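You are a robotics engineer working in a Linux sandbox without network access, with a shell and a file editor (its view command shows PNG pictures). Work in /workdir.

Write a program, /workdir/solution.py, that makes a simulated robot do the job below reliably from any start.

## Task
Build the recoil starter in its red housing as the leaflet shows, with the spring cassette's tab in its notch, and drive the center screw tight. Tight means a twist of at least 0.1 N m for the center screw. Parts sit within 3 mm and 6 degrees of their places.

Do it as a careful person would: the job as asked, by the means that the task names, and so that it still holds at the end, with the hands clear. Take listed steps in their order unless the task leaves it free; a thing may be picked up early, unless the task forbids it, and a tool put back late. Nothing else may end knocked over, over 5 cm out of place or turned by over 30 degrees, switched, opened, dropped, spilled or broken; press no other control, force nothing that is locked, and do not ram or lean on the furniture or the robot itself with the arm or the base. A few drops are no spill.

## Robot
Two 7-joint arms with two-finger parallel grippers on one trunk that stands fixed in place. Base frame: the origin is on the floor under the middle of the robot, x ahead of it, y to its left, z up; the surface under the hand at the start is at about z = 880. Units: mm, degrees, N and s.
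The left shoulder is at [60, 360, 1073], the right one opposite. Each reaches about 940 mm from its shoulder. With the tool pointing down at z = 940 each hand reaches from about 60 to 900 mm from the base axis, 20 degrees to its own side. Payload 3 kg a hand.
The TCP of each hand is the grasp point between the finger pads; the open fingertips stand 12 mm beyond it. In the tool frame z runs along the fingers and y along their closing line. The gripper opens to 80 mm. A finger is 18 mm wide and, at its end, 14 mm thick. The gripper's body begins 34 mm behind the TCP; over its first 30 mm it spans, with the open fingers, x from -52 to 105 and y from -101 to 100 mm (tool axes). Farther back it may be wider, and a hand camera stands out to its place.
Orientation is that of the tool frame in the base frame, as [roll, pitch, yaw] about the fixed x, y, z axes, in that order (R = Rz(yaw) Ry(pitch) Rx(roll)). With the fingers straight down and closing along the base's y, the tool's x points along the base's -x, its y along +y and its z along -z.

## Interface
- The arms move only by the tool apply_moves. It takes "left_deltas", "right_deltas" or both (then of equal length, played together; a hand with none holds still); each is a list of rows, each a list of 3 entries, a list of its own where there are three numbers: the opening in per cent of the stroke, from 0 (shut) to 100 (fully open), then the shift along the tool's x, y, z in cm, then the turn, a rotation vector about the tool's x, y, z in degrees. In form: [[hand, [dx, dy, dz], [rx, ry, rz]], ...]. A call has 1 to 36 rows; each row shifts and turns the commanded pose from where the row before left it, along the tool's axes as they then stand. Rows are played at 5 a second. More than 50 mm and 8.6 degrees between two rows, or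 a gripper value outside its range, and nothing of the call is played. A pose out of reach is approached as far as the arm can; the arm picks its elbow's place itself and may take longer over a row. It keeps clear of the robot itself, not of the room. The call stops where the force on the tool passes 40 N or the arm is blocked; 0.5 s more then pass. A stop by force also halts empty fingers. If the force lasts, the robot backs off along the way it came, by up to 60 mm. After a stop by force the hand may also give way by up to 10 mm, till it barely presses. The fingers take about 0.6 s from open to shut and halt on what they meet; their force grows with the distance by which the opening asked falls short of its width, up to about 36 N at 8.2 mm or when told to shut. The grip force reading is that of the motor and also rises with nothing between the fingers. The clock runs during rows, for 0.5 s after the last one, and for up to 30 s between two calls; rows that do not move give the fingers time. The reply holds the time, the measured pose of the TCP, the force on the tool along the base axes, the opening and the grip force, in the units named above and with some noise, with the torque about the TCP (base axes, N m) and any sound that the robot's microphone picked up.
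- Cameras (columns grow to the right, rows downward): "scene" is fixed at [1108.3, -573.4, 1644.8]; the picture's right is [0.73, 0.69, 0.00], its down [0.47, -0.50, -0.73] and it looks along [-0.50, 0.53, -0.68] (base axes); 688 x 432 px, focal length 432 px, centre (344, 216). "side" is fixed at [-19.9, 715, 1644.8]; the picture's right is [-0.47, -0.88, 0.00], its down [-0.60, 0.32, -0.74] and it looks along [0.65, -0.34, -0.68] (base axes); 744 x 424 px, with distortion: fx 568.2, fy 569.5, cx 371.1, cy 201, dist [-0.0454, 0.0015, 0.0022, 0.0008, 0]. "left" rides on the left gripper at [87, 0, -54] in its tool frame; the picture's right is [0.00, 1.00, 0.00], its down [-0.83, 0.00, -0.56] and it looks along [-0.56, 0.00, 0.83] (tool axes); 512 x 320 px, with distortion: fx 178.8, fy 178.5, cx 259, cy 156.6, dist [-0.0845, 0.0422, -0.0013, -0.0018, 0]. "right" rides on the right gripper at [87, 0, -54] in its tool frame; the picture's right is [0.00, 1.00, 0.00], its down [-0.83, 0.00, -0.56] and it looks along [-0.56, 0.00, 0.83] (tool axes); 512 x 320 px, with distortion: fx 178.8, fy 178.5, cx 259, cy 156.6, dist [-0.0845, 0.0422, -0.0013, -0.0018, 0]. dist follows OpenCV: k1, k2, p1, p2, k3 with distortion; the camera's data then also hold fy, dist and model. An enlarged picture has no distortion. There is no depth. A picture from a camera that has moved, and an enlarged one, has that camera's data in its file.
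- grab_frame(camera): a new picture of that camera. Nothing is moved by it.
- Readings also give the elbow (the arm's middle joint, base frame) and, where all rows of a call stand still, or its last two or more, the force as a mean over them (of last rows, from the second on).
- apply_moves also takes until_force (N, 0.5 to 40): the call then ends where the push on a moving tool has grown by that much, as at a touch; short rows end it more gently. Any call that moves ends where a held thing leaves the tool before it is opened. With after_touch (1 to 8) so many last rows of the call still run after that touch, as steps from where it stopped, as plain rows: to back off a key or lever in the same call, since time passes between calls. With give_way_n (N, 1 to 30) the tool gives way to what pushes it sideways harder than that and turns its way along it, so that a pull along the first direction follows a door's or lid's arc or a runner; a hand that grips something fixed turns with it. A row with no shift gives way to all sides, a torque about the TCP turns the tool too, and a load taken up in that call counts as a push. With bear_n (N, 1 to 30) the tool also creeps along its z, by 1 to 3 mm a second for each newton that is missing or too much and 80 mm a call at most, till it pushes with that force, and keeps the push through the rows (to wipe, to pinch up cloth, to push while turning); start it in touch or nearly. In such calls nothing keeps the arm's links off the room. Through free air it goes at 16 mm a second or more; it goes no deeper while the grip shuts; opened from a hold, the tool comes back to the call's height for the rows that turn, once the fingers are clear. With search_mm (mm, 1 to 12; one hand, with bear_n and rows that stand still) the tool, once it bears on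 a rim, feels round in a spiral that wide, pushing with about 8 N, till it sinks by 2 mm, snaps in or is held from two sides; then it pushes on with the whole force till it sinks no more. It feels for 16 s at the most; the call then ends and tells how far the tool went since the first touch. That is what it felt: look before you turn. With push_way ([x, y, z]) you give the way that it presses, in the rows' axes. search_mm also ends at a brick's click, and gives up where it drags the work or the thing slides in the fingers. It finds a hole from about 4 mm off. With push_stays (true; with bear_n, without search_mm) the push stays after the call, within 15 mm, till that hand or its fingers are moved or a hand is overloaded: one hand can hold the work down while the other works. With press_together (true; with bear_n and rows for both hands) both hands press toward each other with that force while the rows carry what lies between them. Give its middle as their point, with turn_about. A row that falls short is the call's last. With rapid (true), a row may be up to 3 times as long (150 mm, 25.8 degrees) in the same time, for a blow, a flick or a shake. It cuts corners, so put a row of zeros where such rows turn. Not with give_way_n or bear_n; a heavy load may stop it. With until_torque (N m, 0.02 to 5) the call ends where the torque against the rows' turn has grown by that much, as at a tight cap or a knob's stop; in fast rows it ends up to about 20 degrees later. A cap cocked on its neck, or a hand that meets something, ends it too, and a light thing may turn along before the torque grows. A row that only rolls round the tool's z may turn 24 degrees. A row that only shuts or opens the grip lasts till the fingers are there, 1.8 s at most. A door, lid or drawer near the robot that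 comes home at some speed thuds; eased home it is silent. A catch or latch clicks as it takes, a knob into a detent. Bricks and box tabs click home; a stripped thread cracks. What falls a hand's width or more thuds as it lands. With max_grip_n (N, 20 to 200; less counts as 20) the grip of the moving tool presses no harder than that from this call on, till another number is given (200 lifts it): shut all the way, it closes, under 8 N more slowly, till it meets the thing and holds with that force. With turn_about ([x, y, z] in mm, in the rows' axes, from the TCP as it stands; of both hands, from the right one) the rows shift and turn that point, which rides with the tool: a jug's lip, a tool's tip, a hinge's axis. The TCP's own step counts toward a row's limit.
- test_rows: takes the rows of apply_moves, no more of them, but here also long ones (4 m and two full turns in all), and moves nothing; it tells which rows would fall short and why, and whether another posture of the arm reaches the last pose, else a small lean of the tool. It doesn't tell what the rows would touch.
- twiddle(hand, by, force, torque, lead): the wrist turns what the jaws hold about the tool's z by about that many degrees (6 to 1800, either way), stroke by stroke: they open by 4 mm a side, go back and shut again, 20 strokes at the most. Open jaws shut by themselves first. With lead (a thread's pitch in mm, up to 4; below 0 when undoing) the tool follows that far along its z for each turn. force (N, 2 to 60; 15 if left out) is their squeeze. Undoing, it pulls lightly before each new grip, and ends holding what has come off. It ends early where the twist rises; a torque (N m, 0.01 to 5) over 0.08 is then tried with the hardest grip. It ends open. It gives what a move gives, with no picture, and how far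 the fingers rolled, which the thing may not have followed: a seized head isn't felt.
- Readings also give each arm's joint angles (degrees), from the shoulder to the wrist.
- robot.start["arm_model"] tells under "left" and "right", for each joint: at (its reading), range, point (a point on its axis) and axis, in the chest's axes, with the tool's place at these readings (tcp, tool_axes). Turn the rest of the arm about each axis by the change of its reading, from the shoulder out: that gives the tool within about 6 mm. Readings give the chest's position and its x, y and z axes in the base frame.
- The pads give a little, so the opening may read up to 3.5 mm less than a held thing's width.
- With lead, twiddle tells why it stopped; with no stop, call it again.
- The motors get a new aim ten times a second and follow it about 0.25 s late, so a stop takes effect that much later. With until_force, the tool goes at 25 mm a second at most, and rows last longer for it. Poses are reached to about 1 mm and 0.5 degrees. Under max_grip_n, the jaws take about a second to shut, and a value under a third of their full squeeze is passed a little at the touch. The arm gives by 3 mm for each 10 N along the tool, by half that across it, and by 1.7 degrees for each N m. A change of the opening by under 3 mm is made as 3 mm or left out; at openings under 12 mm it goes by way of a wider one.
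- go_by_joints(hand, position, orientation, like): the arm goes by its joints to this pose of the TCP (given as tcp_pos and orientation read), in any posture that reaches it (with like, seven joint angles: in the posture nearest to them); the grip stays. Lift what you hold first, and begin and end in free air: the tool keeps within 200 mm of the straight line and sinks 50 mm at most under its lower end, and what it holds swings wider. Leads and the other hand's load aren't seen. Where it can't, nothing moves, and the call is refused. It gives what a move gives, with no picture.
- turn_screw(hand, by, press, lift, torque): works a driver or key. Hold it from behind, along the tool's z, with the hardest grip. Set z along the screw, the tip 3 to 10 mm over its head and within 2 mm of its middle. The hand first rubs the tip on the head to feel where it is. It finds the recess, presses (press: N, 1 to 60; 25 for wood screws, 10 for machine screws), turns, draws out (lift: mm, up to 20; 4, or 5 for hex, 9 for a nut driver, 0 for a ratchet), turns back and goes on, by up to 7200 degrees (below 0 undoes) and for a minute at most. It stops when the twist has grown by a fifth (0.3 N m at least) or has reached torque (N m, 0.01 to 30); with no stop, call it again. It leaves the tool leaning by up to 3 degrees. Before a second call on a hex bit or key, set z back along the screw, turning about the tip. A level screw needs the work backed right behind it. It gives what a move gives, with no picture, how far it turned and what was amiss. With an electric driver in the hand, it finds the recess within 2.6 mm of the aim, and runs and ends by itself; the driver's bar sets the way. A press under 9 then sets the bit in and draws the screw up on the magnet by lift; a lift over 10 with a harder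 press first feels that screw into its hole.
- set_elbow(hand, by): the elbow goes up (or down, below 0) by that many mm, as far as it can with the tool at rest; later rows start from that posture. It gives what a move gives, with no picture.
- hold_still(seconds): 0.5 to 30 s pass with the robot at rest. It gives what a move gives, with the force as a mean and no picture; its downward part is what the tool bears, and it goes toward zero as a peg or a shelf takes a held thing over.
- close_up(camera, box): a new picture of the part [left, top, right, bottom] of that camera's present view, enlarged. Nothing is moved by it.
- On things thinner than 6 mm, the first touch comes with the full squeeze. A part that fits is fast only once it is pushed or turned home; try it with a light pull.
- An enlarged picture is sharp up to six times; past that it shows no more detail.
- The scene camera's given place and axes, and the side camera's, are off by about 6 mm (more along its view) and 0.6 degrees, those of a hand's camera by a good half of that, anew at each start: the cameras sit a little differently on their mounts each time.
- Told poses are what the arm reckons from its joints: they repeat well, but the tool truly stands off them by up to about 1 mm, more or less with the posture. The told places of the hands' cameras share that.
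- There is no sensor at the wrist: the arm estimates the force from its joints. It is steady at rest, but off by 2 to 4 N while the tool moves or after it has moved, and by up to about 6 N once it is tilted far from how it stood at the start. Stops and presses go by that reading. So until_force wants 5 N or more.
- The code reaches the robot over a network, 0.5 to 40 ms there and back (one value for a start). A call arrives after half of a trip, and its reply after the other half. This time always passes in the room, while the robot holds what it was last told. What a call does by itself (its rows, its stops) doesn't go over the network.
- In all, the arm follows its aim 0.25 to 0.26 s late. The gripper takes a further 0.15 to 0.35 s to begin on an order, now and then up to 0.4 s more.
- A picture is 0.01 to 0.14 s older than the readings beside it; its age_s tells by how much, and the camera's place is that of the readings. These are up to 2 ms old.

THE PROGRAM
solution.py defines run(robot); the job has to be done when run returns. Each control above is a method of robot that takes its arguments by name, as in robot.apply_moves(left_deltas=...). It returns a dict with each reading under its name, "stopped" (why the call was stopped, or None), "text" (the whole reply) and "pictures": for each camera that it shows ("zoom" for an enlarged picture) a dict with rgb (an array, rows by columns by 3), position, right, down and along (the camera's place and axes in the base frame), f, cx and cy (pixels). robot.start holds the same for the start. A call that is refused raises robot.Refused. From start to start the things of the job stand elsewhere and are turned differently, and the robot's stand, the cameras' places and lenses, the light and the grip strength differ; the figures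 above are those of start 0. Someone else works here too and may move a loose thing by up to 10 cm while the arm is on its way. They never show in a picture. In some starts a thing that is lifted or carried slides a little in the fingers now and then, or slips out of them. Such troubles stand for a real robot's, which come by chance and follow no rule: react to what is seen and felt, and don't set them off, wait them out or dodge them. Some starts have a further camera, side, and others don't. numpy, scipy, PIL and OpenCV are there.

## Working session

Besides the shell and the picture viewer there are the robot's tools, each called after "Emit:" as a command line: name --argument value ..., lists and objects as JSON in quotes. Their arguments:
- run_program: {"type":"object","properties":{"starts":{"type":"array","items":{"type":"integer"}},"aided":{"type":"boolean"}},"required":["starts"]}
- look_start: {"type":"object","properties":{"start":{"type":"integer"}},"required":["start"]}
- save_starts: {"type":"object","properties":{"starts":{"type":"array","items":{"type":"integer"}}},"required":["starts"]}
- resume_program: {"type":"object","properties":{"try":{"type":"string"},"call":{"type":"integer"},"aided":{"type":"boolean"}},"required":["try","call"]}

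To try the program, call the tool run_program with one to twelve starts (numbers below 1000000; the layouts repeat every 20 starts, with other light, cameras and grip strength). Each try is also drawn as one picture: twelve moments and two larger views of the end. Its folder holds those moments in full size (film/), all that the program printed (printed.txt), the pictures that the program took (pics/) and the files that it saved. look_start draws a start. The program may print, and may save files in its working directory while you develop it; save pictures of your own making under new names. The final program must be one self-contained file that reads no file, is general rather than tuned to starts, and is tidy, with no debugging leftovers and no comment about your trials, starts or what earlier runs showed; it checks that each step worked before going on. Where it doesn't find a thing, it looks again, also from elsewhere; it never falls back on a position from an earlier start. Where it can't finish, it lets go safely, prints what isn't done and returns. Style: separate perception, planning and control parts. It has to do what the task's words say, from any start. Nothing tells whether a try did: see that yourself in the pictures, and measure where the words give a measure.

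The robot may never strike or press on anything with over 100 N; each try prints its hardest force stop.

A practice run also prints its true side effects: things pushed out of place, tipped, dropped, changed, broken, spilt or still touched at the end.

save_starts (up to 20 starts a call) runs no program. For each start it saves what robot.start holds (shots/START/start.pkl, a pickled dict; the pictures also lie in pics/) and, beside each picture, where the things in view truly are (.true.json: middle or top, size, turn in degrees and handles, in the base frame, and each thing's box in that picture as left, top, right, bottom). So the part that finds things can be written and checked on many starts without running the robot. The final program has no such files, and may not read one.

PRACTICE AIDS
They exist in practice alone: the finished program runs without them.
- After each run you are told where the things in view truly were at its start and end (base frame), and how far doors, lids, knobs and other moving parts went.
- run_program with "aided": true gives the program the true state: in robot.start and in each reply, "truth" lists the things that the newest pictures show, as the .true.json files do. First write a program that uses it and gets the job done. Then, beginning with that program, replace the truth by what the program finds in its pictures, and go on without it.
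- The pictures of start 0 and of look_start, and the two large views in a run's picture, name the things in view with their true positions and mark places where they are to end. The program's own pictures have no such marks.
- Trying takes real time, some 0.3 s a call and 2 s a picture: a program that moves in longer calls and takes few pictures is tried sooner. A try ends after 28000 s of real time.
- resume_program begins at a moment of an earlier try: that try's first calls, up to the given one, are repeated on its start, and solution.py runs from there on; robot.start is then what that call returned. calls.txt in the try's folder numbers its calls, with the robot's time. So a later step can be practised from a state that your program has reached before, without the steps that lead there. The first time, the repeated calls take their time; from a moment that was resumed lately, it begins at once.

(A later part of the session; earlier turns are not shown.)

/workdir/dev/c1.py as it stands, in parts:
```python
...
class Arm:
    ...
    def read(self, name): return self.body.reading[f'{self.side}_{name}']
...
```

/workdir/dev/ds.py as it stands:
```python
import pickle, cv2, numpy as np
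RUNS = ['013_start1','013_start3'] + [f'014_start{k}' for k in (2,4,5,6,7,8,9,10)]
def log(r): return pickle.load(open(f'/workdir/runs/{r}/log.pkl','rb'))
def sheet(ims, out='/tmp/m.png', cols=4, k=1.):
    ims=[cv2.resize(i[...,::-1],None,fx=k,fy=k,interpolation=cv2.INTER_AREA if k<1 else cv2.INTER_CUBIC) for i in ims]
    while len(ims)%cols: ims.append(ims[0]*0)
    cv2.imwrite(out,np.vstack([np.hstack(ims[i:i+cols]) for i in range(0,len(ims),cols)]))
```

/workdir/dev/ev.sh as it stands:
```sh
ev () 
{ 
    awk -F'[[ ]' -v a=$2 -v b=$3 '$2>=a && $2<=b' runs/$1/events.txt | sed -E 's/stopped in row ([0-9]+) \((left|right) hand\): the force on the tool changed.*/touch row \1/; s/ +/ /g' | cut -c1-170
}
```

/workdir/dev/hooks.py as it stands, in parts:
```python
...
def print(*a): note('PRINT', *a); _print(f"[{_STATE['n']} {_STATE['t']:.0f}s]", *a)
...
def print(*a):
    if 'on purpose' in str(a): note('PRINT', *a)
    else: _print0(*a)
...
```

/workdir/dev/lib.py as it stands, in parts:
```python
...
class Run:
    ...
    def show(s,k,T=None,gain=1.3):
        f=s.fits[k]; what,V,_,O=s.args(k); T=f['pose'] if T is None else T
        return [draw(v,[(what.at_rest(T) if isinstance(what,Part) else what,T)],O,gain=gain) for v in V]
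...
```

Emit:
run_program --starts '[45,46,47,48,49,50,51,52,53,54,55,56]'

```text
start 45: the program ran to its end; ended at 762 s after 452 calls; force stops 0; side effects: none; picture: runs/048_start45/film.png
truly, at the start (base frame, mm): spring cassette middle [785.0, 268.0, 894.0], turned -35.0 degrees; rope reel middle [768.0, 162.0, 902.0], turned -70.0 degrees; starter pawl middle [772.0, -172.0, 902.0], turned -90.0 degrees; starter pawl middle [772.0, -220.0, 902.0], turned -90.0 degrees; friction collar middle [838.0, -210.0, 894.0], turned -90.0 degrees; friction plate middle [840.0, -300.0, 894.0], turned -90.0 degrees; center screw middle [768.0, -270.0, 902.0], turned -90.0 degrees; cross screwdriver middle [694.0, -248.0, 904.0], turned -90.0 degrees
truly, at the end (base frame, mm): spring cassette middle [764.0, -20.0, 899.0], turned -90.0 degrees; rope reel middle [768.0, -19.0, 917.0], turned -91.0 degrees; starter pawl middle [766.0, 0.0, 927.0], turned 89.0 degrees; starter pawl middle [769.0, -38.0, 927.0], turned -91.0 degrees; friction collar middle [768.0, -19.0, 932.0], turned -121.0 degrees; friction plate middle [768.0, -19.0, 943.0], turned -93.0 degrees; cross screwdriver middle [696.0, -248.0, 897.0], turned -89.0 degrees; starter leaflet middle [622.0, 631.0, 1013.0], turned -78.0 degrees; maple block middle [770.0, -590.0, 915.0], turned 100.0 degrees; starter job board middle [768.0, -20.0, 903.0], turned -90.0 degrees; starter housing middle [777.0, -1.0, 915.0], turned -90.0 degrees
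truly, parts that move: measuring drawer slides from 0 (shut) to 352 (open) mm: 0 at the start, 0 to 0 on the way, 0 at the end; spanners drawer slides from 0 (shut) to 352 (open) mm: 0 at the start, 0 to 0 on the way, 0 at the end; tire inflator pressure dial turns from 0 (shut) to 120 (open) degrees: 0 at the start, 0 to 0 on the way, 0 at the end; tire inflator start button slides from 0 (shut) to 4 (open) mm: -0 at the start, -0 to -0 on the way, -0 at the end; locks drawer slides from 0 (shut) to 352 (open) mm: 0 at the start, 0 to 0 on the way, 0 at the end
[451 758s] The starter is built and its screw is tight.

start 46: the program ran to its end; ended at 898 s after 543 calls; force stops 0; side effects: none; picture: runs/048_start46/film.png
truly, at the start (base frame, mm): spring cassette middle [785.0, 268.0, 894.0], turned -35.0 degrees; rope reel middle [768.0, 162.0, 902.0], turned -70.0 degrees; starter pawl middle [772.0, -172.0, 902.0], turned -90.0 degrees; starter pawl middle [772.0, -220.0, 902.0], turned -90.0 degrees; friction collar middle [838.0, -210.0, 894.0], turned -90.0 degrees; friction plate middle [840.0, -300.0, 894.0], turned -90.0 degrees; center screw middle [768.0, -270.0, 902.0], turned -90.0 degrees; cross screwdriver middle [694.0, -248.0, 904.0], turned -90.0 degrees; starter housing middle [777.0, -1.0, 915.0], turned -90.0 degrees; starter job board middle [768.0, -20.0, 903.0], turned -90.0 degrees; tire inflator pressure dial middle [922.0, 5.0, 940.0], turned to 0.0 degrees (shut 0.0, open 120.0)
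truly, at the end (base frame, mm): spring cassette middle [764.0, -20.0, 899.0], turned -90.0 degrees; rope reel middle [768.0, -20.0, 917.0], turned -91.0 degrees; starter pawl middle [766.0, -1.0, 927.0], turned 90.0 degrees; starter pawl middle [771.0, -39.0, 927.0], turned -91.0 degrees; friction collar middle [769.0, -20.0, 932.0], turned -120.0 degrees; friction plate middle [769.0, -20.0, 943.0], turned -93.0 degrees; center screw middle [768.0, -20.0, 943.0], turned -162.0 degrees; cross screwdriver middle [693.0, -248.0, 904.0], turned -90.0 degrees; starter leaflet middle [682.0, 620.0, 1013.0], turned -78.0 degrees; maple block middle [770.0, -590.0, 915.0], turned 100.0 degrees; starter job board middle [768.0, -20.0, 903.0], turned -90.0 degrees; starter housing middle [777.0, -1.0, 915.0], turned -90.0 degrees
truly, parts that move: tire inflator pressure dial turns from 0 (shut) to 120 (open) degrees: 0 at the start, 0 to 0 on the way, 0 at the end; measuring drawer slides from 0 (shut) to 352 (open) mm: 0 at the start, 0 to 0 on the way, 0 at the end; spanners drawer slides from 0 (shut) to 352 (open) mm: 0 at the start, 0 to 0 on the way, 0 at the end; tire inflator start button slides from 0 (shut) to 4 (open) mm: -0 at the start, -0 to -0 on the way, -0 at the end; locks drawer slides from 0 (shut) to 352 (open) mm: 0 at the start, 0 to 0 on the way, 0 at the end
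[81 107s] Trying again: the spring cassette slipped out of the fingers.
[103 148s] Trying again: the spring cassette slipped out of the fingers.
[181 266s] Trying again: the rope reel slipped out of the fingers.
[202 298s] Trying again: the rope reel is no longer where it was.
[542 893s] The starter is built and its screw is tight.

start 47: the program ran to its end; ended at 732 s after 421 calls; force stops 0; side effects: none; picture: runs/048_start47/film.png
truly, at the start (base frame, mm): spring cassette middle [785.0, 268.0, 894.0], turned -35.0 degrees; rope reel middle [768.0, 162.0, 902.0], turned -70.0 degrees; starter pawl middle [772.0, -172.0, 902.0], turned -90.0 degrees; starter pawl middle [772.0, -220.0, 902.0], turned -90.0 degrees; friction collar middle [838.0, -210.0, 894.0], turned -90.0 degrees; friction plate middle [840.0, -300.0, 894.0], turned -90.0 degrees; center screw middle [768.0, -270.0, 902.0], turned -90.0 degrees; cross screwdriver middle [694.0, -248.0, 904.0], turned -90.0 degrees; starter housing middle [777.0, -1.0, 915.0], turned -90.0 degrees; starter job board middle [768.0, -20.0, 903.0], turned -90.0 degrees
truly, at the end (base frame, mm): spring cassette middle [764.0, -19.0, 899.0], turned -91.0 degrees; rope reel middle [768.0, -19.0, 917.0], turned -91.0 degrees; starter pawl middle [766.0, 0.0, 927.0], turned 90.0 degrees; starter pawl middle [771.0, -38.0, 927.0], turned -90.0 degrees; friction collar middle [768.0, -19.0, 932.0], turned 0.0 degrees; friction plate middle [768.0, -19.0, 943.0], turned -89.0 degrees; cross screwdriver middle [693.0, -246.0, 904.0], turned -91.0 degrees; starter leaflet middle [713.0, 595.0, 1013.0], turned -70.0 degrees; maple block middle [770.0, -590.0, 915.0], turned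 100.0 degrees; starter job board middle [768.0, -20.0, 903.0], turned -90.0 degrees; starter housing middle [777.0, -1.0, 915.0], turned -90.0 degrees
truly, parts that move: measuring drawer slides from 0 (shut) to 352 (open) mm: 0 at the start, 0 to 0 on the way, 0 at the end; spanners drawer slides from 0 (shut) to 352 (open) mm: 0 at the start, 0 to 0 on the way, 0 at the end; tire inflator pressure dial turns from 0 (shut) to 120 (open) degrees: 0 at the start, 0 to 0 on the way, 0 at the end; tire inflator start button slides from 0 (shut) to 4 (open) mm: -0 at the start, -0 to -0 on the way, -0 at the end; locks drawer slides from 0 (shut) to 352 (open) mm: 0 at the start, 0 to 0 on the way, 0 at the end
[420 728s] The starter is built and its screw is tight.

start 48: the program ran to its end; ended at 715 s after 426 calls; force stops 0; side effects: none; picture: runs/048_start48/film.png
truly, at the start (base frame, mm): spring cassette middle [785.0, 268.0, 894.0], turned -35.0 degrees; rope reel middle [768.0, 162.0, 902.0], turned -70.0 degrees; starter pawl middle [772.0, -172.0, 902.0], turned -90.0 degrees; starter pawl middle [772.0, -220.0, 902.0], turned -90.0 degrees; friction collar middle [838.0, -210.0, 894.0], turned -90.0 degrees; friction plate middle [840.0, -300.0, 894.0], turned -90.0 degrees; center screw middle [768.0, -270.0, 902.0], turned -90.0 degrees; cross screwdriver middle [694.0, -248.0, 904.0], turned -90.0 degrees; starter housing middle [777.0, -1.0, 915.0], turned -90.0 degrees; starter job board middle [768.0, -20.0, 903.0], turned -90.0 degrees
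truly, at the end (base frame, mm): spring cassette middle [763.0, -21.0, 899.0], turned -90.0 degrees; rope reel middle [768.0, -20.0, 917.0], turned -91.0 degrees; starter pawl middle [767.0, -2.0, 927.0], turned 89.0 degrees; starter pawl middle [770.0, -39.0, 927.0], turned -91.0 degrees; friction collar middle [768.0, -20.0, 932.0], turned 23.0 degrees; friction plate middle [768.0, -20.0, 943.0], turned -91.0 degrees; cross screwdriver middle [693.0, -248.0, 904.0], turned -90.0 degrees; starter leaflet middle [646.0, 645.0, 1013.0], turned -71.0 degrees; maple block middle [770.0, -590.0, 915.0], turned 100.0 degrees; starter job board middle [768.0, -20.0, 903.0], turned -90.0 degrees; starter housing middle [777.0, -1.0, 915.0], turned -90.0 degrees
truly, parts that move: measuring drawer slides from 0 (shut) to 352 (open) mm: 0 at the start, 0 to 0 on the way, 0 at the end; spanners drawer slides from 0 (shut) to 352 (open) mm: 0 at the start, 0 to 0 on the way, 0 at the end; tire inflator pressure dial turns from 0 (shut) to 120 (open) degrees: 0 at the start, 0 to 0 on the way, 0 at the end; tire inflator start button slides from 0 (shut) to 4 (open) mm: -0 at the start, -0 to -0 on the way, -0 at the end; locks drawer slides from 0 (shut) to 352 (open) mm: 0 at the start, 0 to 0 on the way, 0 at the end
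[425 711s] The starter is built and its screw is tight.

start 49: the program ran to its end; ended at 793 s after 473 calls; force stops 0; side effects: none; picture: runs/048_start49/film.png
truly, at the start (base frame, mm): spring cassette middle [785.0, 268.0, 894.0], turned -35.0 degrees; rope reel middle [768.0, 162.0, 902.0], turned -70.0 degrees; starter pawl middle [772.0, -172.0, 902.0], turned -90.0 degrees; starter pawl middle [772.0, -220.0, 902.0], turned -90.0 degrees; friction collar middle [838.0, -210.0, 894.0], turned -90.0 degrees; friction plate middle [840.0, -300.0, 894.0], turned -90.0 degrees; cross screwdriver middle [694.0, -248.0, 904.0], turned -90.0 degrees; starter leaflet middle [636.0, 615.0, 1013.0], turned -55.0 degrees; starter housing middle [777.0, -1.0, 915.0], turned -90.0 degrees; starter job board middle [768.0, -20.0, 903.0], turned -90.0 degrees; tire inflator pressure dial middle [922.0, 5.0, 940.0], turned to 0.0 degrees (shut 0.0, open 120.0)
truly, at the end (base frame, mm): spring cassette middle [763.0, -20.0, 899.0], turned -90.0 degrees; rope reel middle [767.0, -20.0, 917.0], turned -91.0 degrees; starter pawl middle [765.0, -2.0, 927.0], turned 92.0 degrees; starter pawl middle [770.0, -40.0, 927.0], turned -91.0 degrees; friction collar middle [768.0, -20.0, 932.0], turned 22.0 degrees; friction plate middle [768.0, -20.0, 943.0], turned -91.0 degrees; cross screwdriver middle [694.0, -249.0, 904.0], turned -91.0 degrees; starter leaflet middle [636.0, 615.0, 1013.0], turned -55.0 degrees; maple block middle [770.0, -590.0, 915.0], turned 100.0 degrees; starter job board middle [768.0, -20.0, 903.0], turned -90.0 degrees; starter housing middle [777.0, -1.0, 915.0], turned -90.0 degrees
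truly, parts that move: tire inflator pressure dial turns from 0 (shut) to 120 (open) degrees: 0 at the start, 0 to 0 on the way, 0 at the end; measuring drawer slides from 0 (shut) to 352 (open) mm: 0 at the start, 0 to 0 on the way, 0 at the end; spanners drawer slides from 0 (shut) to 352 (open) mm: 0 at the start, 0 to 0 on the way, 0 at the end; tire inflator start button slides from 0 (shut) to 4 (open) mm: -0 at the start, -0 to -0 on the way, -0 at the end; locks drawer slides from 0 (shut) to 352 (open) mm: 0 at the start, 0 to 0 on the way, 0 at the end; bronze bushing slides from 0 (shut) to 17 (open) mm: 0 at the start, 0 to 0 on the way, 0 at the end
[156 224s] Trying again: the friction collar is no longer where it was.
[472 789s] The starter is built and its screw is tight.

start 50: the program ran to its end; ended at 792 s after 462 calls; force stops 0; side effects: none; picture: runs/048_start50/film.png
truly, at the start (base frame, mm): spring cassette middle [785.0, 268.0, 894.0], turned -35.0 degrees; rope reel middle [768.0, 162.0, 902.0], turned -70.0 degrees; starter pawl middle [772.0, -172.0, 902.0], turned -90.0 degrees; starter pawl middle [772.0, -220.0, 902.0], turned -90.0 degrees; friction collar middle [838.0, -210.0, 894.0], turned -90.0 degrees; friction plate middle [840.0, -300.0, 894.0], turned -90.0 degrees; cross screwdriver middle [694.0, -248.0, 904.0], turned -90.0 degrees; maple block middle [770.0, -590.0, 915.0], turned 100.0 degrees
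truly, at the end (base frame, mm): spring cassette middle [764.0, -21.0, 899.0], turned -91.0 degrees; rope reel middle [768.0, -20.0, 917.0], turned -92.0 degrees; starter pawl middle [767.0, -1.0, 927.0], turned 89.0 degrees; starter pawl middle [770.0, -39.0, 927.0], turned -92.0 degrees; friction collar middle [768.0, -20.0, 932.0], turned -1.0 degrees; friction plate middle [768.0, -20.0, 943.0], turned -92.0 degrees; cross screwdriver middle [693.0, -248.0, 904.0], turned -90.0 degrees; starter leaflet middle [673.0, 630.0, 1013.0], turned -63.0 degrees; maple block middle [770.0, -590.0, 915.0], turned 100.0 degrees; starter job board middle [768.0, -20.0, 903.0], turned -90.0 degrees; starter housing middle [777.0, -1.0, 915.0], turned -90.0 degrees
truly, parts that move: measuring drawer slides from 0 (shut) to 352 (open) mm: 0 at the start, 0 to 0 on the way, 0 at the end; spanners drawer slides from 0 (shut) to 352 (open) mm: 0 at the start, 0 to 0 on the way, 0 at the end; tire inflator pressure dial turns from 0 (shut) to 120 (open) degrees: 0 at the start, 0 to 0 on the way, 0 at the end; tire inflator start button slides from 0 (shut) to 4 (open) mm: -0 at the start, -0 to -0 on the way, -0 at the end; locks drawer slides from 0 (shut) to 352 (open) mm: 0 at the start, 0 to 0 on the way, 0 at the end
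[69 95s] Trying again: the spring cassette is no longer where it was.
[461 788s] The starter is built and its screw is tight.

start 51: the program ran to its end; ended at 866 s after 540 calls; force stops 0; side effects: none; picture: runs/048_start51/film.png
truly, at the start (base frame, mm): spring cassette middle [785.0, 268.0, 894.0], turned -35.0 degrees; rope reel middle [768.0, 162.0, 902.0], turned -70.0 degrees; starter pawl middle [772.0, -172.0, 902.0], turned -90.0 degrees; starter pawl middle [772.0, -220.0, 902.0], turned -90.0 degrees; friction collar middle [838.0, -210.0, 894.0], turned -90.0 degrees; friction plate middle [840.0, -300.0, 894.0], turned -90.0 degrees; cross screwdriver middle [694.0, -248.0, 904.0], turned -90.0 degrees; starter housing middle [777.0, -1.0, 915.0], turned -90.0 degrees; starter job board middle [768.0, -20.0, 903.0], turned -90.0 degrees; maple block middle [770.0, -590.0, 915.0], turned 100.0 degrees; tire inflator pressure dial middle [922.0, 5.0, 940.0], turned to 0.0 degrees (shut 0.0, open 120.0)
truly, at the end (base frame, mm): spring cassette middle [764.0, -20.0, 899.0], turned -91.0 degrees; rope reel middle [768.0, -20.0, 917.0], turned -91.0 degrees; starter pawl middle [770.0, -39.0, 927.0], turned -91.0 degrees; starter pawl middle [766.0, -1.0, 927.0], turned 89.0 degrees; friction collar middle [768.0, -20.0, 932.0], turned -1.0 degrees; friction plate middle [768.0, -20.0, 943.0], turned -14.0 degrees; cross screwdriver middle [693.0, -248.0, 904.0], turned -90.0 degrees; starter leaflet middle [707.0, 621.0, 1013.0], turned -73.0 degrees; maple block middle [770.0, -590.0, 915.0], turned 100.0 degrees; starter job board middle [768.0, -20.0, 903.0], turned -90.0 degrees; starter housing middle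 [777.0, -1.0, 915.0], turned -90.0 degrees
truly, parts that move: tire inflator pressure dial turns from 0 (shut) to 120 (open) degrees: 0 at the start, 0 to 0 on the way, 0 at the end; measuring drawer slides from 0 (shut) to 352 (open) mm: 0 at the start, 0 to 0 on the way, 0 at the end; spanners drawer slides from 0 (shut) to 352 (open) mm: 0 at the start, 0 to 0 on the way, 0 at the end; tire inflator start button slides from 0 (shut) to 4 (open) mm: -0 at the start, -0 to -0 on the way, -0 at the end; locks drawer slides from 0 (shut) to 352 (open) mm: 0 at the start, 0 to 0 on the way, 0 at the end; bronze bushing slides from 0 (shut) to 17 (open) mm: 0 at the start, 0 to 0 on the way, 0 at the end
[116 160s] Trying again: the rope reel slipped out of the fingers.
[297 406s] Trying again: the friction plate slipped out of the fingers.
[539 862s] The starter is built and its screw is tight.

start 52: the program ran to its end; ended at 1148 s after 693 calls; force stops 0; side effects: none; picture: runs/048_start52/film.png
truly, at the start (base frame, mm): spring cassette middle [785.0, 268.0, 894.0], turned -35.0 degrees; rope reel middle [768.0, 162.0, 902.0], turned -70.0 degrees; starter pawl middle [772.0, -172.0, 902.0], turned -90.0 degrees; starter pawl middle [772.0, -220.0, 902.0], turned -90.0 degrees; friction collar middle [838.0, -210.0, 894.0], turned -90.0 degrees; friction plate middle [840.0, -300.0, 894.0], turned -90.0 degrees; cross screwdriver middle [694.0, -248.0, 904.0], turned -90.0 degrees; starter housing middle [777.0, -1.0, 915.0], turned -90.0 degrees; starter job board middle [768.0, -20.0, 903.0], turned -90.0 degrees; tire inflator pressure dial middle [922.0, 5.0, 940.0], turned to 0.0 degrees (shut 0.0, open 120.0)
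truly, at the end (base frame, mm): spring cassette middle [757.0, -78.0, 899.0], turned -91.0 degrees; rope reel middle [761.0, -78.0, 917.0], turned -90.0 degrees; starter pawl middle [763.0, -97.0, 927.0], turned -91.0 degrees; starter pawl middle [759.0, -59.0, 927.0], turned 90.0 degrees; friction collar middle [761.0, -78.0, 932.0], turned -119.0 degrees; friction plate middle [761.0, -78.0, 943.0], turned -89.0 degrees; cross screwdriver middle [688.0, -302.0, 904.0], turned -90.0 degrees; starter leaflet middle [698.0, 594.0, 1013.0], turned -66.0 degrees; starter job board middle [761.0, -78.0, 903.0], turned -90.0 degrees; starter housing middle [770.0, -59.0, 915.0], turned -90.0 degrees; maple block middle [770.0, -590.0, 915.0], turned 100.0 degrees
truly, parts that move: tire inflator pressure dial turns from 0 (shut) to 120 (open) degrees: 0 at the start, 0 to 0 on the way, 0 at the end; measuring drawer slides from 0 (shut) to 352 (open) mm: 0 at the start, 0 to 0 on the way, 0 at the end; spanners drawer slides from 0 (shut) to 352 (open) mm: 0 at the start, 0 to 0 on the way, 0 at the end; tire inflator start button slides from 0 (shut) to 4 (open) mm: -0 at the start, -0 to -0 on the way, -0 at the end; locks drawer slides from 0 (shut) to 352 (open) mm: 0 at the start, 0 to 0 on the way, 0 at the end; bronze bushing slides from 0 (shut) to 17 (open) mm: 0 at the start, 0 to 0 on the way, 0 at the end
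[116 162s] Trying again: the housing is no longer where it was.
[167 231s] Trying again: the housing is no longer where it was.
[238 345s] Trying again: the rope reel slipped out of the fingers.
[538 875s] Trying again: the screwdriver slipped out of the fingers.
[547 897s] Trying again: the screwdriver is no longer where it was.
[555 917s] Trying again: the screwdriver is no longer where it was.
[692 1144s] The starter is built and its screw is tight.

start 53: the program ran to its end; ended at 754 s after 457 calls; force stops 0; side effects: none; picture: runs/048_start53/film.png
truly, at the start (base frame, mm): spring cassette middle [785.0, 268.0, 894.0], turned -35.0 degrees; rope reel middle [768.0, 162.0, 902.0], turned -70.0 degrees; starter pawl middle [772.0, -172.0, 902.0], turned -90.0 degrees; starter pawl middle [772.0, -220.0, 902.0], turned -90.0 degrees; friction collar middle [838.0, -210.0, 894.0], turned -90.0 degrees; friction plate middle [840.0, -300.0, 894.0], turned -90.0 degrees; center screw middle [768.0, -270.0, 902.0], turned -90.0 degrees; cross screwdriver middle [694.0, -248.0, 904.0], turned -90.0 degrees; starter housing middle [777.0, -1.0, 915.0], turned -90.0 degrees; starter job board middle [768.0, -20.0, 903.0], turned -90.0 degrees
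truly, at the end (base frame, mm): spring cassette middle [764.0, -20.0, 899.0], turned -90.0 degrees; rope reel middle [769.0, -20.0, 917.0], turned -92.0 degrees; starter pawl middle [767.0, -1.0, 927.0], turned 89.0 degrees; starter pawl middle [770.0, -39.0, 927.0], turned -91.0 degrees; friction collar middle [768.0, -20.0, 932.0], turned -120.0 degrees; friction plate middle [769.0, -20.0, 943.0], turned -92.0 degrees; center screw middle [768.0, -20.0, 943.0], turned -147.0 degrees; cross screwdriver middle [695.0, -247.0, 904.0], turned -90.0 degrees; starter leaflet middle [688.0, 591.0, 1013.0], turned -67.0 degrees; maple block middle [770.0, -590.0, 915.0], turned 100.0 degrees; starter job board middle [768.0, -20.0, 903.0], turned -90.0 degrees; starter housing middle [777.0, -1.0, 915.0], turned -90.0 degrees
truly, parts that move: measuring drawer slides from 0 (shut) to 352 (open) mm: 0 at the start, 0 to 0 on the way, 0 at the end; spanners drawer slides from 0 (shut) to 352 (open) mm: 0 at the start, 0 to 0 on the way, 0 at the end; tire inflator pressure dial turns from 0 (shut) to 120 (open) degrees: 0 at the start, 0 to 0 on the way, 0 at the end; tire inflator start button slides from 0 (shut) to 4 (open) mm: -0 at the start, -0 to -0 on the way, -0 at the end; locks drawer slides from 0 (shut) to 352 (open) mm: 0 at the start, 0 to 0 on the way, 0 at the end
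[456 748s] The starter is built and its screw is tight.

start 54: the program ran to its end; ended at 716 s after 425 calls; force stops 0; side effects: none; picture: runs/048_start54/film.png
truly, at the start (base frame, mm): spring cassette middle [785.0, 268.0, 894.0], turned -35.0 degrees; rope reel middle [768.0, 162.0, 902.0], turned -70.0 degrees; starter pawl middle [772.0, -172.0, 902.0], turned -90.0 degrees; starter pawl middle [772.0, -220.0, 902.0], turned -90.0 degrees; friction collar middle [838.0, -210.0, 894.0], turned -90.0 degrees; friction plate middle [840.0, -300.0, 894.0], turned -90.0 degrees; center screw middle [768.0, -270.0, 902.0], turned -90.0 degrees; cross screwdriver middle [694.0, -248.0, 904.0], turned -90.0 degrees; starter housing middle [777.0, -1.0, 915.0], turned -90.0 degrees; starter job board middle [768.0, -20.0, 903.0], turned -90.0 degrees; maple block middle [770.0, -590.0, 915.0], turned 100.0 degrees; tire inflator pressure dial middle [922.0, 5.0, 940.0], turned to 0.0 degrees (shut 0.0, open 120.0)
truly, at the end (base frame, mm): spring cassette middle [763.0, -21.0, 899.0], turned -91.0 degrees; rope reel middle [768.0, -20.0, 917.0], turned -91.0 degrees; starter pawl middle [767.0, -1.0, 927.0], turned 90.0 degrees; starter pawl middle [771.0, -39.0, 927.0], turned -91.0 degrees; friction collar middle [768.0, -20.0, 932.0], turned 0.0 degrees; friction plate middle [768.0, -20.0, 943.0], turned -81.0 degrees; center screw middle [768.0, -20.0, 943.0], turned -134.0 degrees; cross screwdriver middle [693.0, -247.0, 904.0], turned -90.0 degrees; starter leaflet middle [680.0, 594.0, 1013.0], turned -77.0 degrees; maple block middle [770.0, -590.0, 915.0], turned 100.0 degrees; starter job board middle [768.0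, -20.0, 903.0], turned -90.0 degrees; starter housing middle [777.0, -1.0, 915.0], turned -90.0 degrees
truly, parts that move: tire inflator pressure dial turns from 0 (shut) to 120 (open) degrees: 0 at the start, 0 to 0 on the way, 0 at the end; measuring drawer slides from 0 (shut) to 352 (open) mm: 0 at the start, 0 to 0 on the way, 0 at the end; tire inflator start button slides from 0 (shut) to 4 (open) mm: -0 at the start, -0 to -0 on the way, -0 at the end; locks drawer slides from 0 (shut) to 352 (open) mm: 0 at the start, 0 to 0 on the way, 0 at the end
[424 710s] The starter is built and its screw is tight.

start 55: the program ran to its end; ended at 756 s after 452 calls; force stops 0; side effects: none; picture: runs/048_start55/film.png
truly, at the start (base frame, mm): spring cassette middle [785.0, 268.0, 894.0], turned -35.0 degrees; rope reel middle [768.0, 162.0, 902.0], turned -70.0 degrees; starter pawl middle [772.0, -172.0, 902.0], turned -90.0 degrees; starter pawl middle [772.0, -220.0, 902.0], turned -90.0 degrees; friction collar middle [838.0, -210.0, 894.0], turned -90.0 degrees; friction plate middle [840.0, -300.0, 894.0], turned -90.0 degrees; center screw middle [768.0, -270.0, 902.0], turned -90.0 degrees; cross screwdriver middle [694.0, -248.0, 904.0], turned -90.0 degrees
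truly, at the end (base frame, mm): spring cassette middle [763.0, -21.0, 899.0], turned -90.0 degrees; rope reel middle [768.0, -21.0, 917.0], turned -91.0 degrees; starter pawl middle [766.0, -2.0, 927.0], turned 90.0 degrees; starter pawl middle [770.0, -40.0, 927.0], turned -91.0 degrees; friction collar middle [768.0, -21.0, 932.0], turned 0.0 degrees; friction plate middle [767.0, -20.0, 943.0], turned -91.0 degrees; cross screwdriver middle [694.0, -248.0, 904.0], turned -90.0 degrees; starter leaflet middle [697.0, 600.0, 1013.0], turned -67.0 degrees; maple block middle [770.0, -590.0, 915.0], turned 100.0 degrees; starter job board middle [768.0, -20.0, 903.0], turned -90.0 degrees; starter housing middle [777.0, -1.0, 915.0], turned -90.0 degrees
truly, parts that move: measuring drawer slides from 0 (shut) to 352 (open) mm: 0 at the start, 0 to 0 on the way, 0 at the end; spanners drawer slides from 0 (shut) to 352 (open) mm: 0 at the start, 0 to 0 on the way, 0 at the end; tire inflator pressure dial turns from 0 (shut) to 120 (open) degrees: 0 at the start, 0 to 0 on the way, 0 at the end; tire inflator start button slides from 0 (shut) to 4 (open) mm: -0 at the start, -0 to -0 on the way, -0 at the end; locks drawer slides from 0 (shut) to 352 (open) mm: 0 at the start, 0 to 0 on the way, 0 at the end
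[451 752s] The starter is built and its screw is tight.

start 56: the program ran to its end; ended at 1032 s after 660 calls; force stops 0; side effects: none; picture: runs/048_start56/film.png
truly, at the start (base frame, mm): spring cassette middle [785.0, 268.0, 894.0], turned -35.0 degrees; rope reel middle [768.0, 162.0, 902.0], turned -70.0 degrees; starter pawl middle [772.0, -172.0, 902.0], turned -90.0 degrees; starter pawl middle [772.0, -220.0, 902.0], turned -90.0 degrees; friction collar middle [838.0, -210.0, 894.0], turned -90.0 degrees; friction plate middle [840.0, -300.0, 894.0], turned -90.0 degrees; cross screwdriver middle [694.0, -248.0, 904.0], turned -90.0 degrees; maple block middle [770.0, -590.0, 915.0], turned 100.0 degrees; starter job board middle [768.0, -20.0, 903.0], turned -90.0 degrees; starter housing middle [777.0, -1.0, 915.0], turned -90.0 degrees
truly, at the end (base frame, mm): spring cassette middle [763.0, -20.0, 899.0], turned -91.0 degrees; rope reel middle [768.0, -19.0, 917.0], turned -91.0 degrees; starter pawl middle [766.0, 0.0, 927.0], turned 90.0 degrees; starter pawl middle [770.0, -38.0, 927.0], turned -90.0 degrees; friction collar middle [768.0, -19.0, 932.0], turned -121.0 degrees; friction plate middle [768.0, -19.0, 943.0], turned -76.0 degrees; cross screwdriver middle [692.0, -246.0, 904.0], turned -90.0 degrees; starter leaflet middle [662.0, 635.0, 1013.0], turned -70.0 degrees; maple block middle [770.0, -590.0, 915.0], turned 100.0 degrees; starter job board middle [768.0, -20.0, 903.0], turned -90.0 degrees; starter housing middle [777.0, -1.0, 915.0], turned -90.0 degrees
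truly, parts that move: measuring drawer slides from 0 (shut) to 352 (open) mm: 0 at the start, 0 to 0 on the way, 0 at the end; spanners drawer slides from 0 (shut) to 352 (open) mm: 0 at the start, 0 to 0 on the way, 0 at the end; tire inflator pressure dial turns from 0 (shut) to 120 (open) degrees: 0 at the start, 0 to 0 on the way, 0 at the end; tire inflator start button slides from 0 (shut) to 4 (open) mm: -0 at the start, -0 to -0 on the way, -0 at the end; locks drawer slides from 0 (shut) to 352 (open) mm: 0 at the start, 0 to 0 on the way, 0 at the end; bronze bushing slides from 0 (shut) to 17 (open) mm: 0 at the start, 0 to 0 on the way, 0 at the end; arbor press lever turns from 0 (shut) to 110 (open) degrees: -0 at the start, -0 to -0 on the way, -0 at the end
[224 309s] Trying again: the pawl slipped out of the fingers.
[340 463s] Trying again: the friction plate is no longer where it was.
[393 536s] Trying again: the friction plate slipped out of the fingers.
[498 668s] Trying again: the center screw slipped out of the fingers.
[659 1029s] The starter is built and its screw is tight.
```

```bash
cd /workdir; . dev/ev.sh; ev 048_start52 80 168 | grep -v "settled\|align\|grip" | cut -c1-135 | head -50; echo; ev 048_start52 520 562 | grep -v "settled\|align" | cut -c1-150; echo; ev 048_start45 436 452 | cut -c1-150
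```

```text
[81 107s] #11 track spring cassette measure_held sup 0.88 [767.9, -20.1, 946.1, -0.1, -0.6, 5.5] d [-0.5 -0. -0.8 0.2 -0.8 5.3] 0.3s
[81 107s] #12 track housing refit_base sup 0.94 [768.5, -20.0, 888.5, -0.0, 0.0, -0.1] d [ 0.2 0.3 0.4 -0. 0. 0.1] 0.4s
[85 119s] ! apply_moves ["touch row 36
[86 119s] INSERTED spring cassette [-0.2 -0.1 0.6] [0.0, -0.5, -0.3]
[96 133s] #15 track spring cassette inspect sup 0.85 [768.5, -20.2, 893.8, 0.4, -0.5, -0.4] d [ 0.3 -0.2 -0.2 0.5 -0.3 0. ] 0.5s
[96 133s] SITS spring cassette True [0.0, -0.2, 0.3, 0.4, -0.6, -0.3]
[96 133s] SITS rope reel False [0.5, -181.7, -14.7, 0.1, 0.1, 20.5]
[101 144s] #16 identify rope reel examine sup 0.80 [768.3, 161.6, 888.1, 0.1, 0.0, -159.5] d [ 0.2 -0.1 -0.6 0.1 0. 0.1] 0.7s
[101 144s] DELIVERY rope reel ('left', 57.8, [0.7, -0.2, 28.5, -177.6, 23.4, 7.8], 'cost', 3.2, 'goal', [768.5, -20.0, 903.5, 0.0, 0.0,
[104 148s] #17 track rope reel close_on sup 0.92 [768.3, 162.0, 888.7, 0.3, -0.0, -159.5] d [ 0. 0.4 0.6 -0. -0.1 -0. ] 0.1s
[112 159s] TAKEN rope reel left [12. 39. 5. 84. -6. 53. 25.] tilt 0.0
[116 162s] #18 track rope reel measure_held sup 0.87 [767.9, -17.3, 939.5, -0.0, -0.4, 179.9] d [ 0.1 -0.3 -6.7 -0.1 -0.1 0.3] 0.3s
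[116 162s] #19 track housing refit_base sup 0.31 [772.8, -21.1, 899.0, 0.4, -1.3, -0.0] d [ 4.4 -1.1 10.5 0.4 -1.3 0. ] 0.5s
[116 162s] PRINT Trying again: the housing is no longer where it was.
[126 176s] ! apply_moves ["touch row 10
[134 188s] #20 identify housing examine sup 0.55 [760.6, -79.2, 888.2, -0.1, 0.0, 0.1] d [ -7.9 -59.2 -0.3 -0.1 -0. 0.2] 1.2s
[140 193s] #23 track spring cassette inspect sup 0.27 [768.3, -20.6, 894.1, -0.3, -2.3, -1.2] d [-0.2 -0.4 0.3 -0.7 -1.7 -0.8] 0.5s
[140 193s] SITS spring cassette True [-0.2, -0.6, 0.6, -0.2, -2.3, -1.1]
[146 198s] #26 track spring cassette inspect sup 0.26 [768.1, -20.6, 894.4, 0.1, -3.3, -1.5] d [-0.1 -0. 0.3 0.4 -1. -0.3] 0.6s
[150 203s] #27 identify spring cassette examine sup 0.56 [760.9, -78.0, 892.8, -0.0, 0.0, -0.1] d [ -9.6 -57.2 3.4 -0.6 3.2 13.8] 7.0s
[150 203s] DELIVERY spring cassette ('right', 56, [-0.7, -0.4, 17.5, -45.3, 169.2, 2.0], 'cost', 12.2, 'goal', [768.5, -20.0, 893.5, -0
[153 216s] #28 track spring cassette close_on sup 0.72 [760.6, -78.4, 893.4, 0.3, -0.0, -0.2] d [-0.3 -0.4 0.6 0.3 -0.1 -0.2] 0.2s
[163 228s] TAKEN spring cassette right [24. 43. -2. 78. 3. 55. -9.] tilt 0.0
[167 231s] #29 track spring cassette measure_held sup 0.72 [769.5, -20.2, 947.1, -0.1, -0.6, -0.6] d [ 1.1 0.2 0.5 -0.2 -0.6 -0.3] 0.4s
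[167 231s] #30 track housing refit_base sup 0.27 [770.0, -18.6, 898.5, -0.5, -0.1, -0.2] d [ 1.6 1.4 10. -0.5 -0.1 -0.1] 0.5s
[167 231s] PRINT Trying again: the housing is no longer where it was.

[523 854s] #111 identify screwdriver examine sup 0.68 [685.9, -406.6, 894.6, -67.4, -66.8, -71.1] d [ 2. 0.3 -1. 0.3 0.2 -0. ] 0.5s
[526 860s] #112 track screwdriver close_on sup 0.78 [686.5, -406.9, 894.7, -67.6, -66.8, -71.1] d [ 0.6 -0.3 0.1 -0.2 0. -0.2] 0.1s
[535 871s] grip 32.5 40.9
[536 872s] TAKEN screwdriver right [ 16. 33. 5. 94. -39. 72. -51.] tilt 87.0
[536 872s] FETCHED ('right', 32.5, [6.9, -0.0, 166.0, -163.1, 0.0, 76.1], 'cost', 14.8, 'goal', [760.8, -78.9, 951.6, -0.0, -0.0, -95.2], 'twist', np.
[537 874s] ! apply_moves ['stopped in row 4 (right hand): the held thing left the tool; the commanded pose is now the measured one']
[538 875s] PRINT Trying again: the screwdriver slipped out of the fingers.
[540 878s] guess screwdriver 154 [([696.0, -395.0, 890.0], 87, 0.65), ([660.0, -113.0, 986.0], 124, 0.4)] 0.8s
[544 883s] #113 identify screwdriver examine sup 0.71 [695.3, -394.3, 895.6, -64.7, -68.7, -68.1] d [-1.1 1.2 5.2 0. 0. 0.2] 1.6s
[544 883s] REMOVAL screwdriver ('right', 32.5, [4.0, -0.0, 168.0, -0.0, -90.0, -0.0], 'cost', 1.6, 'goal', [638.8, 6.2, 887.5, 2.6, -87.1, 2.7], 'twis
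[547 897s] #114 track screwdriver close_on sup 0.82 [695.5, -394.4, 884.5, -61.4, -65.7, -69.5] d [ 0.2 -0.1 -11.1 4.2 0.2 0.4] 0.1s
[547 897s] PRINT Trying again: the screwdriver is no longer where it was.
[552 904s] #115 identify screwdriver examine sup 0.68 [694.5, -394.3, 896.2, -64.9, -68.6, -68.2] d [-0.8 0.1 0.6 -0.1 -0. -0.3] 1.7s
[552 904s] REMOVAL screwdriver ('right', 32.5, [4.0, -0.0, 168.0, -0.0, -90.0, -0.0], 'cost', 1.6, 'goal', [638.9, 5.7, 887.5, 2.4, -87.1, 2.5], 'twis
[555 917s] #116 track screwdriver close_on sup 0.80 [695.0, -394.7, 884.2, -61.4, -65.6, -69.6] d [ 0.5 -0.5 -12. 4.3 0.2 0.6] 0.1s
[555 917s] PRINT Trying again: the screwdriver is no longer where it was.
[560 924s] #117 identify screwdriver examine sup 0.70 [696.7, -394.2, 890.7, -62.0, -67.2, -68.2] d [ 2.2 0. -5.5 2.7 0.2 1.5] 1.6s
[560 924s] REMOVAL screwdriver ('right', 32.5, [4.0, -0.0, 168.0, -0.0, -90.0, -0.0], 'cost', 1.8, 'goal', [638.7, 8.4, 887.5, 3.5, -87.1, 3.7], 'twis

[443 748s] settled [-0.2 0.2 0.2] [-0.1 0.1 0.1]
[444 750s] ! apply_moves ["touch row 9
[451 758s] #91 identify screwdriver examine sup 0.79 [693.7, -348.4, 897.3, -67.3, -67.1, -70.8] d [ 1.8 -0.8 -2.2 0.3 -15. -0.6] 1.7s
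[451 758s] PRINT The starter is built and its screw is tight.
```

```bash
cd /workdir; cat runs/048_start52/printed.txt | head; ls runs/048_start52; cat > /tmp/a.py <<'E'
exec(open('/workdir/dev/lib.py').read())
R=Run('048_start45'); k=len(R.fits)-1
ims=R.show(k)
R=Run('048_start52')
ks=[i for i,f in enumerate(R.fits) if f['name'].startswith('screwdriver') and f['caller']=='close_on']
print(ks)
for k in ks[1:4]: ims+=R.show(k)
ims+=R.show(ks[1]-1)[:1]
sheet(ims,cols=3)
E
python /tmp/a.py
```

```text
[116 162s] Trying again: the housing is no longer where it was.
[167 231s] Trying again: the housing is no longer where it was.
[238 345s] Trying again: the rope reel slipped out of the fingers.
[538 875s] Trying again: the screwdriver slipped out of the fingers.
[547 897s] Trying again: the screwdriver is no longer where it was.
[555 917s] Trying again: the screwdriver is no longer where it was.
[692 1144s] The starter is built and its screw is tight.
calls.txt
events.txt
film
film.png
log.pkl
pics
printed.txt
solution.py
[112, 114, 116, 118, 120, 133]
```

View /tmp/m.png

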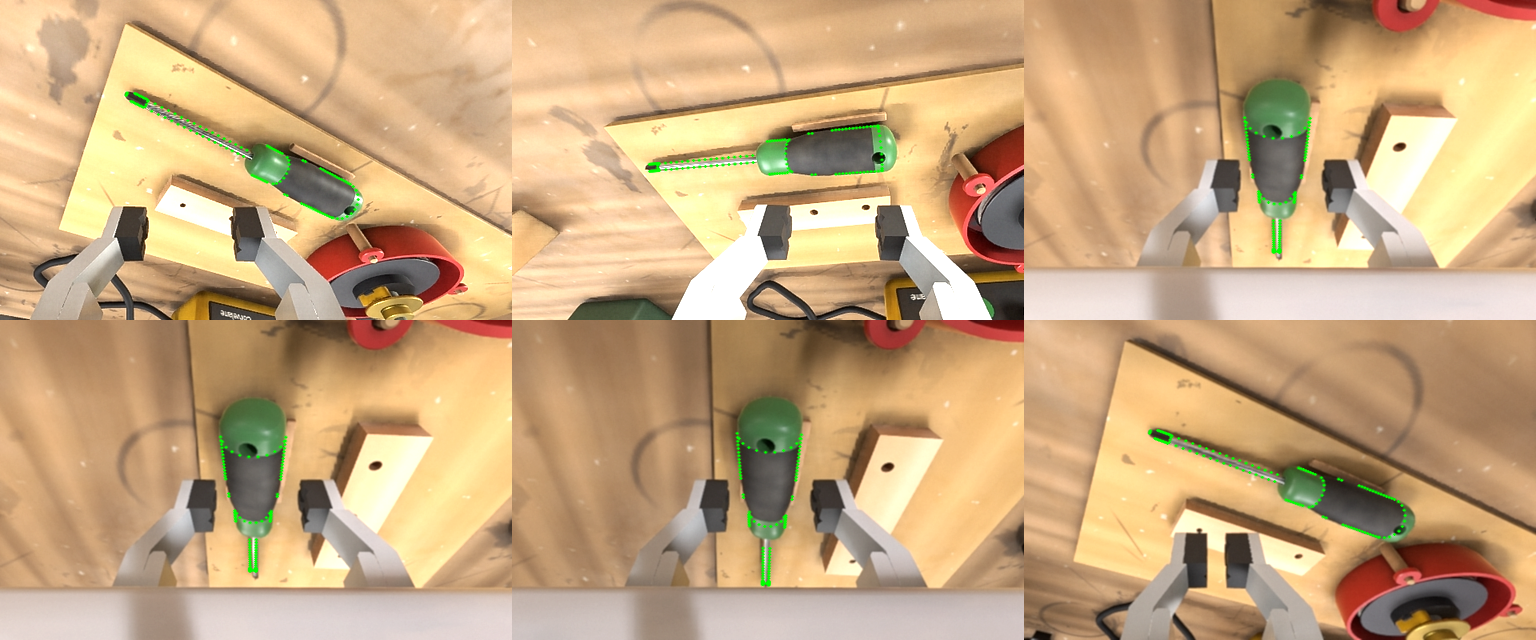

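```bash
cd /workdir; sed -n 52,83p dev/src/b_models.py; grep -n "^class Shape" -A62 dev/src/a_geometry.py; grep -n "^class Part" -A26 dev/src/b_models.py; sed -n 270,276p dev/src/b_models.py
```

```text
EARS = {angle: heading(angle)[:2] * 81.9 for angle in (0, 120, 240)}
PULL_HANDLE = heading(60) * 105 + heading(150) * np.linspace(-25, 25, 9)[:, None] + 20 * UP
WALL = Round(74.9, 5, 33.9, 71.2)


def housing_shape():
    """The origin is under the post, on the board; the notch faces -x."""
    post = Round(7.9, 5, 47)
    pull = Prism((heading(60) * [[98], [113], [113], [98]] + heading(150) * [[-35], [-35], [35], [35]])[:, :2], 5, 32)
    solids = [Round(74.9, 0, 5), WALL, Round(32.5, 5, 8.85, 28.6), post, Round(5, 46, 51.8), pull]
    edges = [circle(74.9, 33.9, 60), circle(71.2, 33.9, 60, (-1, 1)), circle(4.3, 52.15, 16), circle(3.05, 52.15, 12, (-1, 1)),
             circle(28.56, 8.85, 24, (-1, 1), arc=(-165, 165)), circle(32.5, 8.85, 24, arc=(-165, 165))]
    for angle, centre in EARS.items():
        solids += [Round(9.9, 30, 33.75, centre=centre), Round(3.5, 0, 38, centre=centre)]
        edges.append(circle(9.9, 33.75, 14, centre=centre, arc=(angle - 100, angle + 100)))
    for angle in range(0, 360, 15):
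        edges += [line(*(heading(angle + side) * [[41.96], [64.91]] + 5.45 * UP), 2) for side in (-3.24, 3.24)]
        edges += [circle(radius, 5.45, 1, (0, 1), arc=(angle - 1, angle + 1)) for radius in (41.96, 64.91)]
    return Shape(solids, edges, [(post, 8)])


def cassette_shape():
    """The tab points along -x."""
    case, tab = Round(27.9, 0, 9.4, 8.6), box((-37.4, -26), (-4.85, 4.85), (0, 7.8))
    edges = [circle(27.87, 9.7, 40), circle(27.87, 0, 30, (1, -1)), circle(25.16, 10.1, 50, (0, 1)),
             circle(10.07, 10.1, 20, (0, 1)), circle(9.8, 0, 20, (0, -1)), upright(tab, 0, 3), upright(tab, 3, 3),
             outline(tab, tab.high, 1, 1.2, (0, 2, 3)), outline(tab, tab.low, -1, 1.2, (0, 2, 3))]
    return Shape([case, tab], edges, [(case, 4)])


225:class Shape:
226-    """A rigid thing: its solids, its sharp edges and the cylinders whose flanks show."""
227-
228-    def __init__(self, solids, edges=(), flanks=()):
229-        self.solids, self.flanks = solids, flanks
230-        self.edges = np.vstack([np.zeros((0, 4, 3)), *edges])
231-        lows = np.min([[*(s.centre - s.reach), s.low] for s in solids], 0)
232-        highs = np.max([[*(s.centre + s.reach), s.high] for s in solids], 0)
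233-        cloud = np.random.default_rng(0).uniform(lows, highs, (20000, 3))
234-        depths = self.depth(cloud)
235-        self.core, self.hull = cloud[depths > 0.5][:30], cloud[(depths > -0.3) & (depths < 0.3)][:500]
236-        self.middle = (self.hull.min(0) + self.hull.max(0)) / 2
237-        self.radius = length(self.hull - self.middle).max()
238-
239-    def depth(self, points):
240-        return np.max([solid.depth(points) for solid in self.solids], 0)
241-
242-    def hides(self, points, eye):
243-        return np.any([solid.hides(points, eye) for solid in self.solids], 0)
244-
245-    def contours(self, eyes, stride=1):
246-        """For each eye: points and tangents of all contours, and which of them face it."""
247-        edges = self.edges[::stride]
248-        points, tangents = (np.broadcast_to(edges[:, k], (len(eyes), len(edges), 3)) for k in (0, 1))
249-        facing = np.maximum(*(eyes @ edges[:, k].T - np.sum(edges[:, 0] * edges[:, k], 1) for k in (2, 3))) > 1
250-        pieces = [(points, tangents, facing)]
251-        for solid, count in self.flanks:
252-            away = eyes[:, :2] - solid.centre
253-            spread = np.degrees(np.arccos(np.minimum(solid.radius / length(away), 1)))
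254-            heights = np.linspace(solid.low, solid.high, max(1, count // stride) + 2)[1:-1, None] * UP
255-            for sign in (-1, 1):
256-                flank = (heading(azimuth(away) + sign * spread) * solid.radius + [*solid.centre, 0])[:, None] + heights
257-                pieces.append((flank, UP + 0 * flank, (spread[:, None] + 0 * flank[..., 0]) > 60))
258-        return tuple(np.concatenate(piece, 1) for piece in zip(*pieces))
259-
260-
261-def lowest(shape, frame):
262-    return placed(frame, shape.hull)[..., 2].min(-1)
263-
264-
265-def gaps(points, things, floor=-np.inf):
266-    """How far each point stays from the things and from the floor; 10 at most."""
267-    flat = points.reshape(-1, 3)
268-    result = np.minimum(flat[:, 2] - floor, 10)
269-    spread = length(flat - flat[0]).max()
270-    for shape, frame in things:
271-        back = inverse(frame)
272-        solids = [solid for solid in shape.solids if solid.depth(point_in(back, flat[0])) > -spread - 10]
273-        local = placed(back, flat) if solids else None
274-        for solid in solids:
275-            near = np.nonzero((local[:, 2] < solid.high + 10) & (local[:, 2] > solid.low - 10))[0]
276-            result[near] = np.minimum(result[near], -solid.depth(local[near]))
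277-    return result.reshape(points.shape[:-1])
222:class Part:
223-    """A kind of thing, and what the program knows about it."""
224-    name: str
225-    shape: Shape
226-    colour: object
227-    period: float        # it is the same after this turn about z; 0 if it is round
228-    rests: list          # its own directions that may point up when it lies about
229-    jaws: list = ()
230-    entry: float = 0     # how far it slides in its fit until it is seated
231-    standing: Shape = None  # what shows of it when it stands upright, if that needs a hole
232-    mark: tuple = None   # colour, middle and radius of the patch by which it is spotted from afar
233-
234-    def __post_init__(self):
235-        self.mark = self.mark or (self.colour, self.shape.middle, self.shape.radius)
236-
237-    @property
238-    def grip(self):
239-        """A small part would shoot out of a hard grip if it slipped."""
240-        return GENTLE_GRIP if self.shape.radius < 30 else FULL_GRIP
241-
242-    @property
243-    def bare_rests(self):
244-        """The rests that need no hole."""
245-        return self.rests[1:] if self.standing else self.rests
246-
247-    def at_rest(self, frame):
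248-        """What shows of the part when it rests in this pose."""

FLANGE_TOP = 28.3
PLATE_TOP = 10.9
HEAD_UNDERSIDE, HEAD_TOP = 13.7, 17.8
PITCH = 1.0
```

```bash
cd /workdir; cat runs/04[078]_*/events.txt | grep "friction plate align" | grep -oE "sup [0-9.]+" | sort | awk '{a[NR]=$2}END{print "plate align n",NR,"min",a[1],a[2],a[3],a[int(NR/10)],a[int(NR/2)]}'
for f in runs/04[078]_*/events.txt; do awk '/settled/{s=1;t=0} /apply_moves.*stopped in row/{t=1} /torque/{if(s){printf "%d", t}; s=0}' $f; echo -n " "; done; echo
cat runs/04[078]_*/events.txt | grep -E " (inspect|refit_base|close_on|measure_held|measure_bit|examine) sup" | sed -E 's/.*(track|identify) (.*) sup ([0-9.]+).*/\2|\3/' | sort -t'|' -k1,1 -k2,2n | awk -F'|' '{n[$1]++; if(n[$1]<=4) v[$1]=v[$1]" "$2; all[$1,n[$1]]=$2}END{for(k in n) print k, "n="n[k], v[k], "med", all[k,int(n[k]/2)+1]}' | sort
```

```text
plate align n 124 min 0.59 0.60 0.61 0.71 0.80
1111 1 1 1 1 1 1 1 1 1 1111 1 1 1 1 1 1 1 1 1 1 1 1 1 1 1 
center screw examine n=66  0.03 0.08 0.09 0.13 med 0.71
center screw measure_held n=26  0.82 0.83 0.83 0.84 med 0.92
center screw* close_on n=27  0.78 0.81 0.82 0.82 med 0.86
center screw* inspect n=102  0.63 0.63 0.64 0.65 med 0.79
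friction collar close_on n=28  0.10 0.79 0.80 0.82 med 0.86
friction collar examine n=55  0.03 0.56 0.60 0.63 med 0.72
friction collar inspect n=37  0.55 0.61 0.68 0.72 med 0.80
friction collar measure_held n=27  0.55 0.64 0.76 0.80 med 0.86
friction plate close_on n=30  0.04 0.76 0.76 0.77 med 0.88
friction plate examine n=57  0.02 0.65 0.66 0.67 med 0.74
friction plate inspect n=29  0.66 0.68 0.70 0.71 med 0.76
friction plate measure_held n=29  0.72 0.79 0.81 0.81 med 0.87
friction plate refit_base n=204  0.60 0.61 0.62 0.62 med 0.80
housing examine n=55  0.49 0.52 0.53 0.54 med 0.71
housing refit_base n=129  0.27 0.31 0.83 0.83 med 0.94
pawl close_on n=4  0.82 0.86 0.91 0.93 med 0.91
pawl examine n=109  0.75 0.75 0.76 0.77 med 0.84
pawl measure_held n=58  0.86 0.86 0.87 0.87 med 0.96
pawl* close_on n=55  0.95 0.97 0.97 0.97 med 0.99
pawl* inspect n=68  0.68 0.72 0.78 0.86 med 0.97
rope reel close_on n=32  0.16 0.17 0.86 0.86 med 0.92
rope reel examine n=58  0.72 0.72 0.73 0.74 med 0.84
rope reel inspect n=44  0.75 0.76 0.77 0.77 med 0.87
rope reel measure_held n=39  0.68 0.80 0.84 0.85 med 0.87
rope reel refit_base n=124  0.65 0.67 0.72 0.73 med 0.84
screwdriver close_on n=34  0.73 0.75 0.78 0.78 med 0.90
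screwdriver examine n=88  0.63 0.64 0.65 0.65 med 0.71
screwdriver measure_bit n=62  0.71 0.72 0.72 0.72 med 0.80
spring cassette close_on n=36  0.21 0.63 0.70 0.71 med 0.79
spring cassette examine n=65  0.08 0.16 0.54 0.56 med 0.68
spring cassette inspect n=35  0.26 0.27 0.80 0.81 med 0.86
spring cassette measure_held n=34  0.72 0.76 0.77 0.78 med 0.83
```

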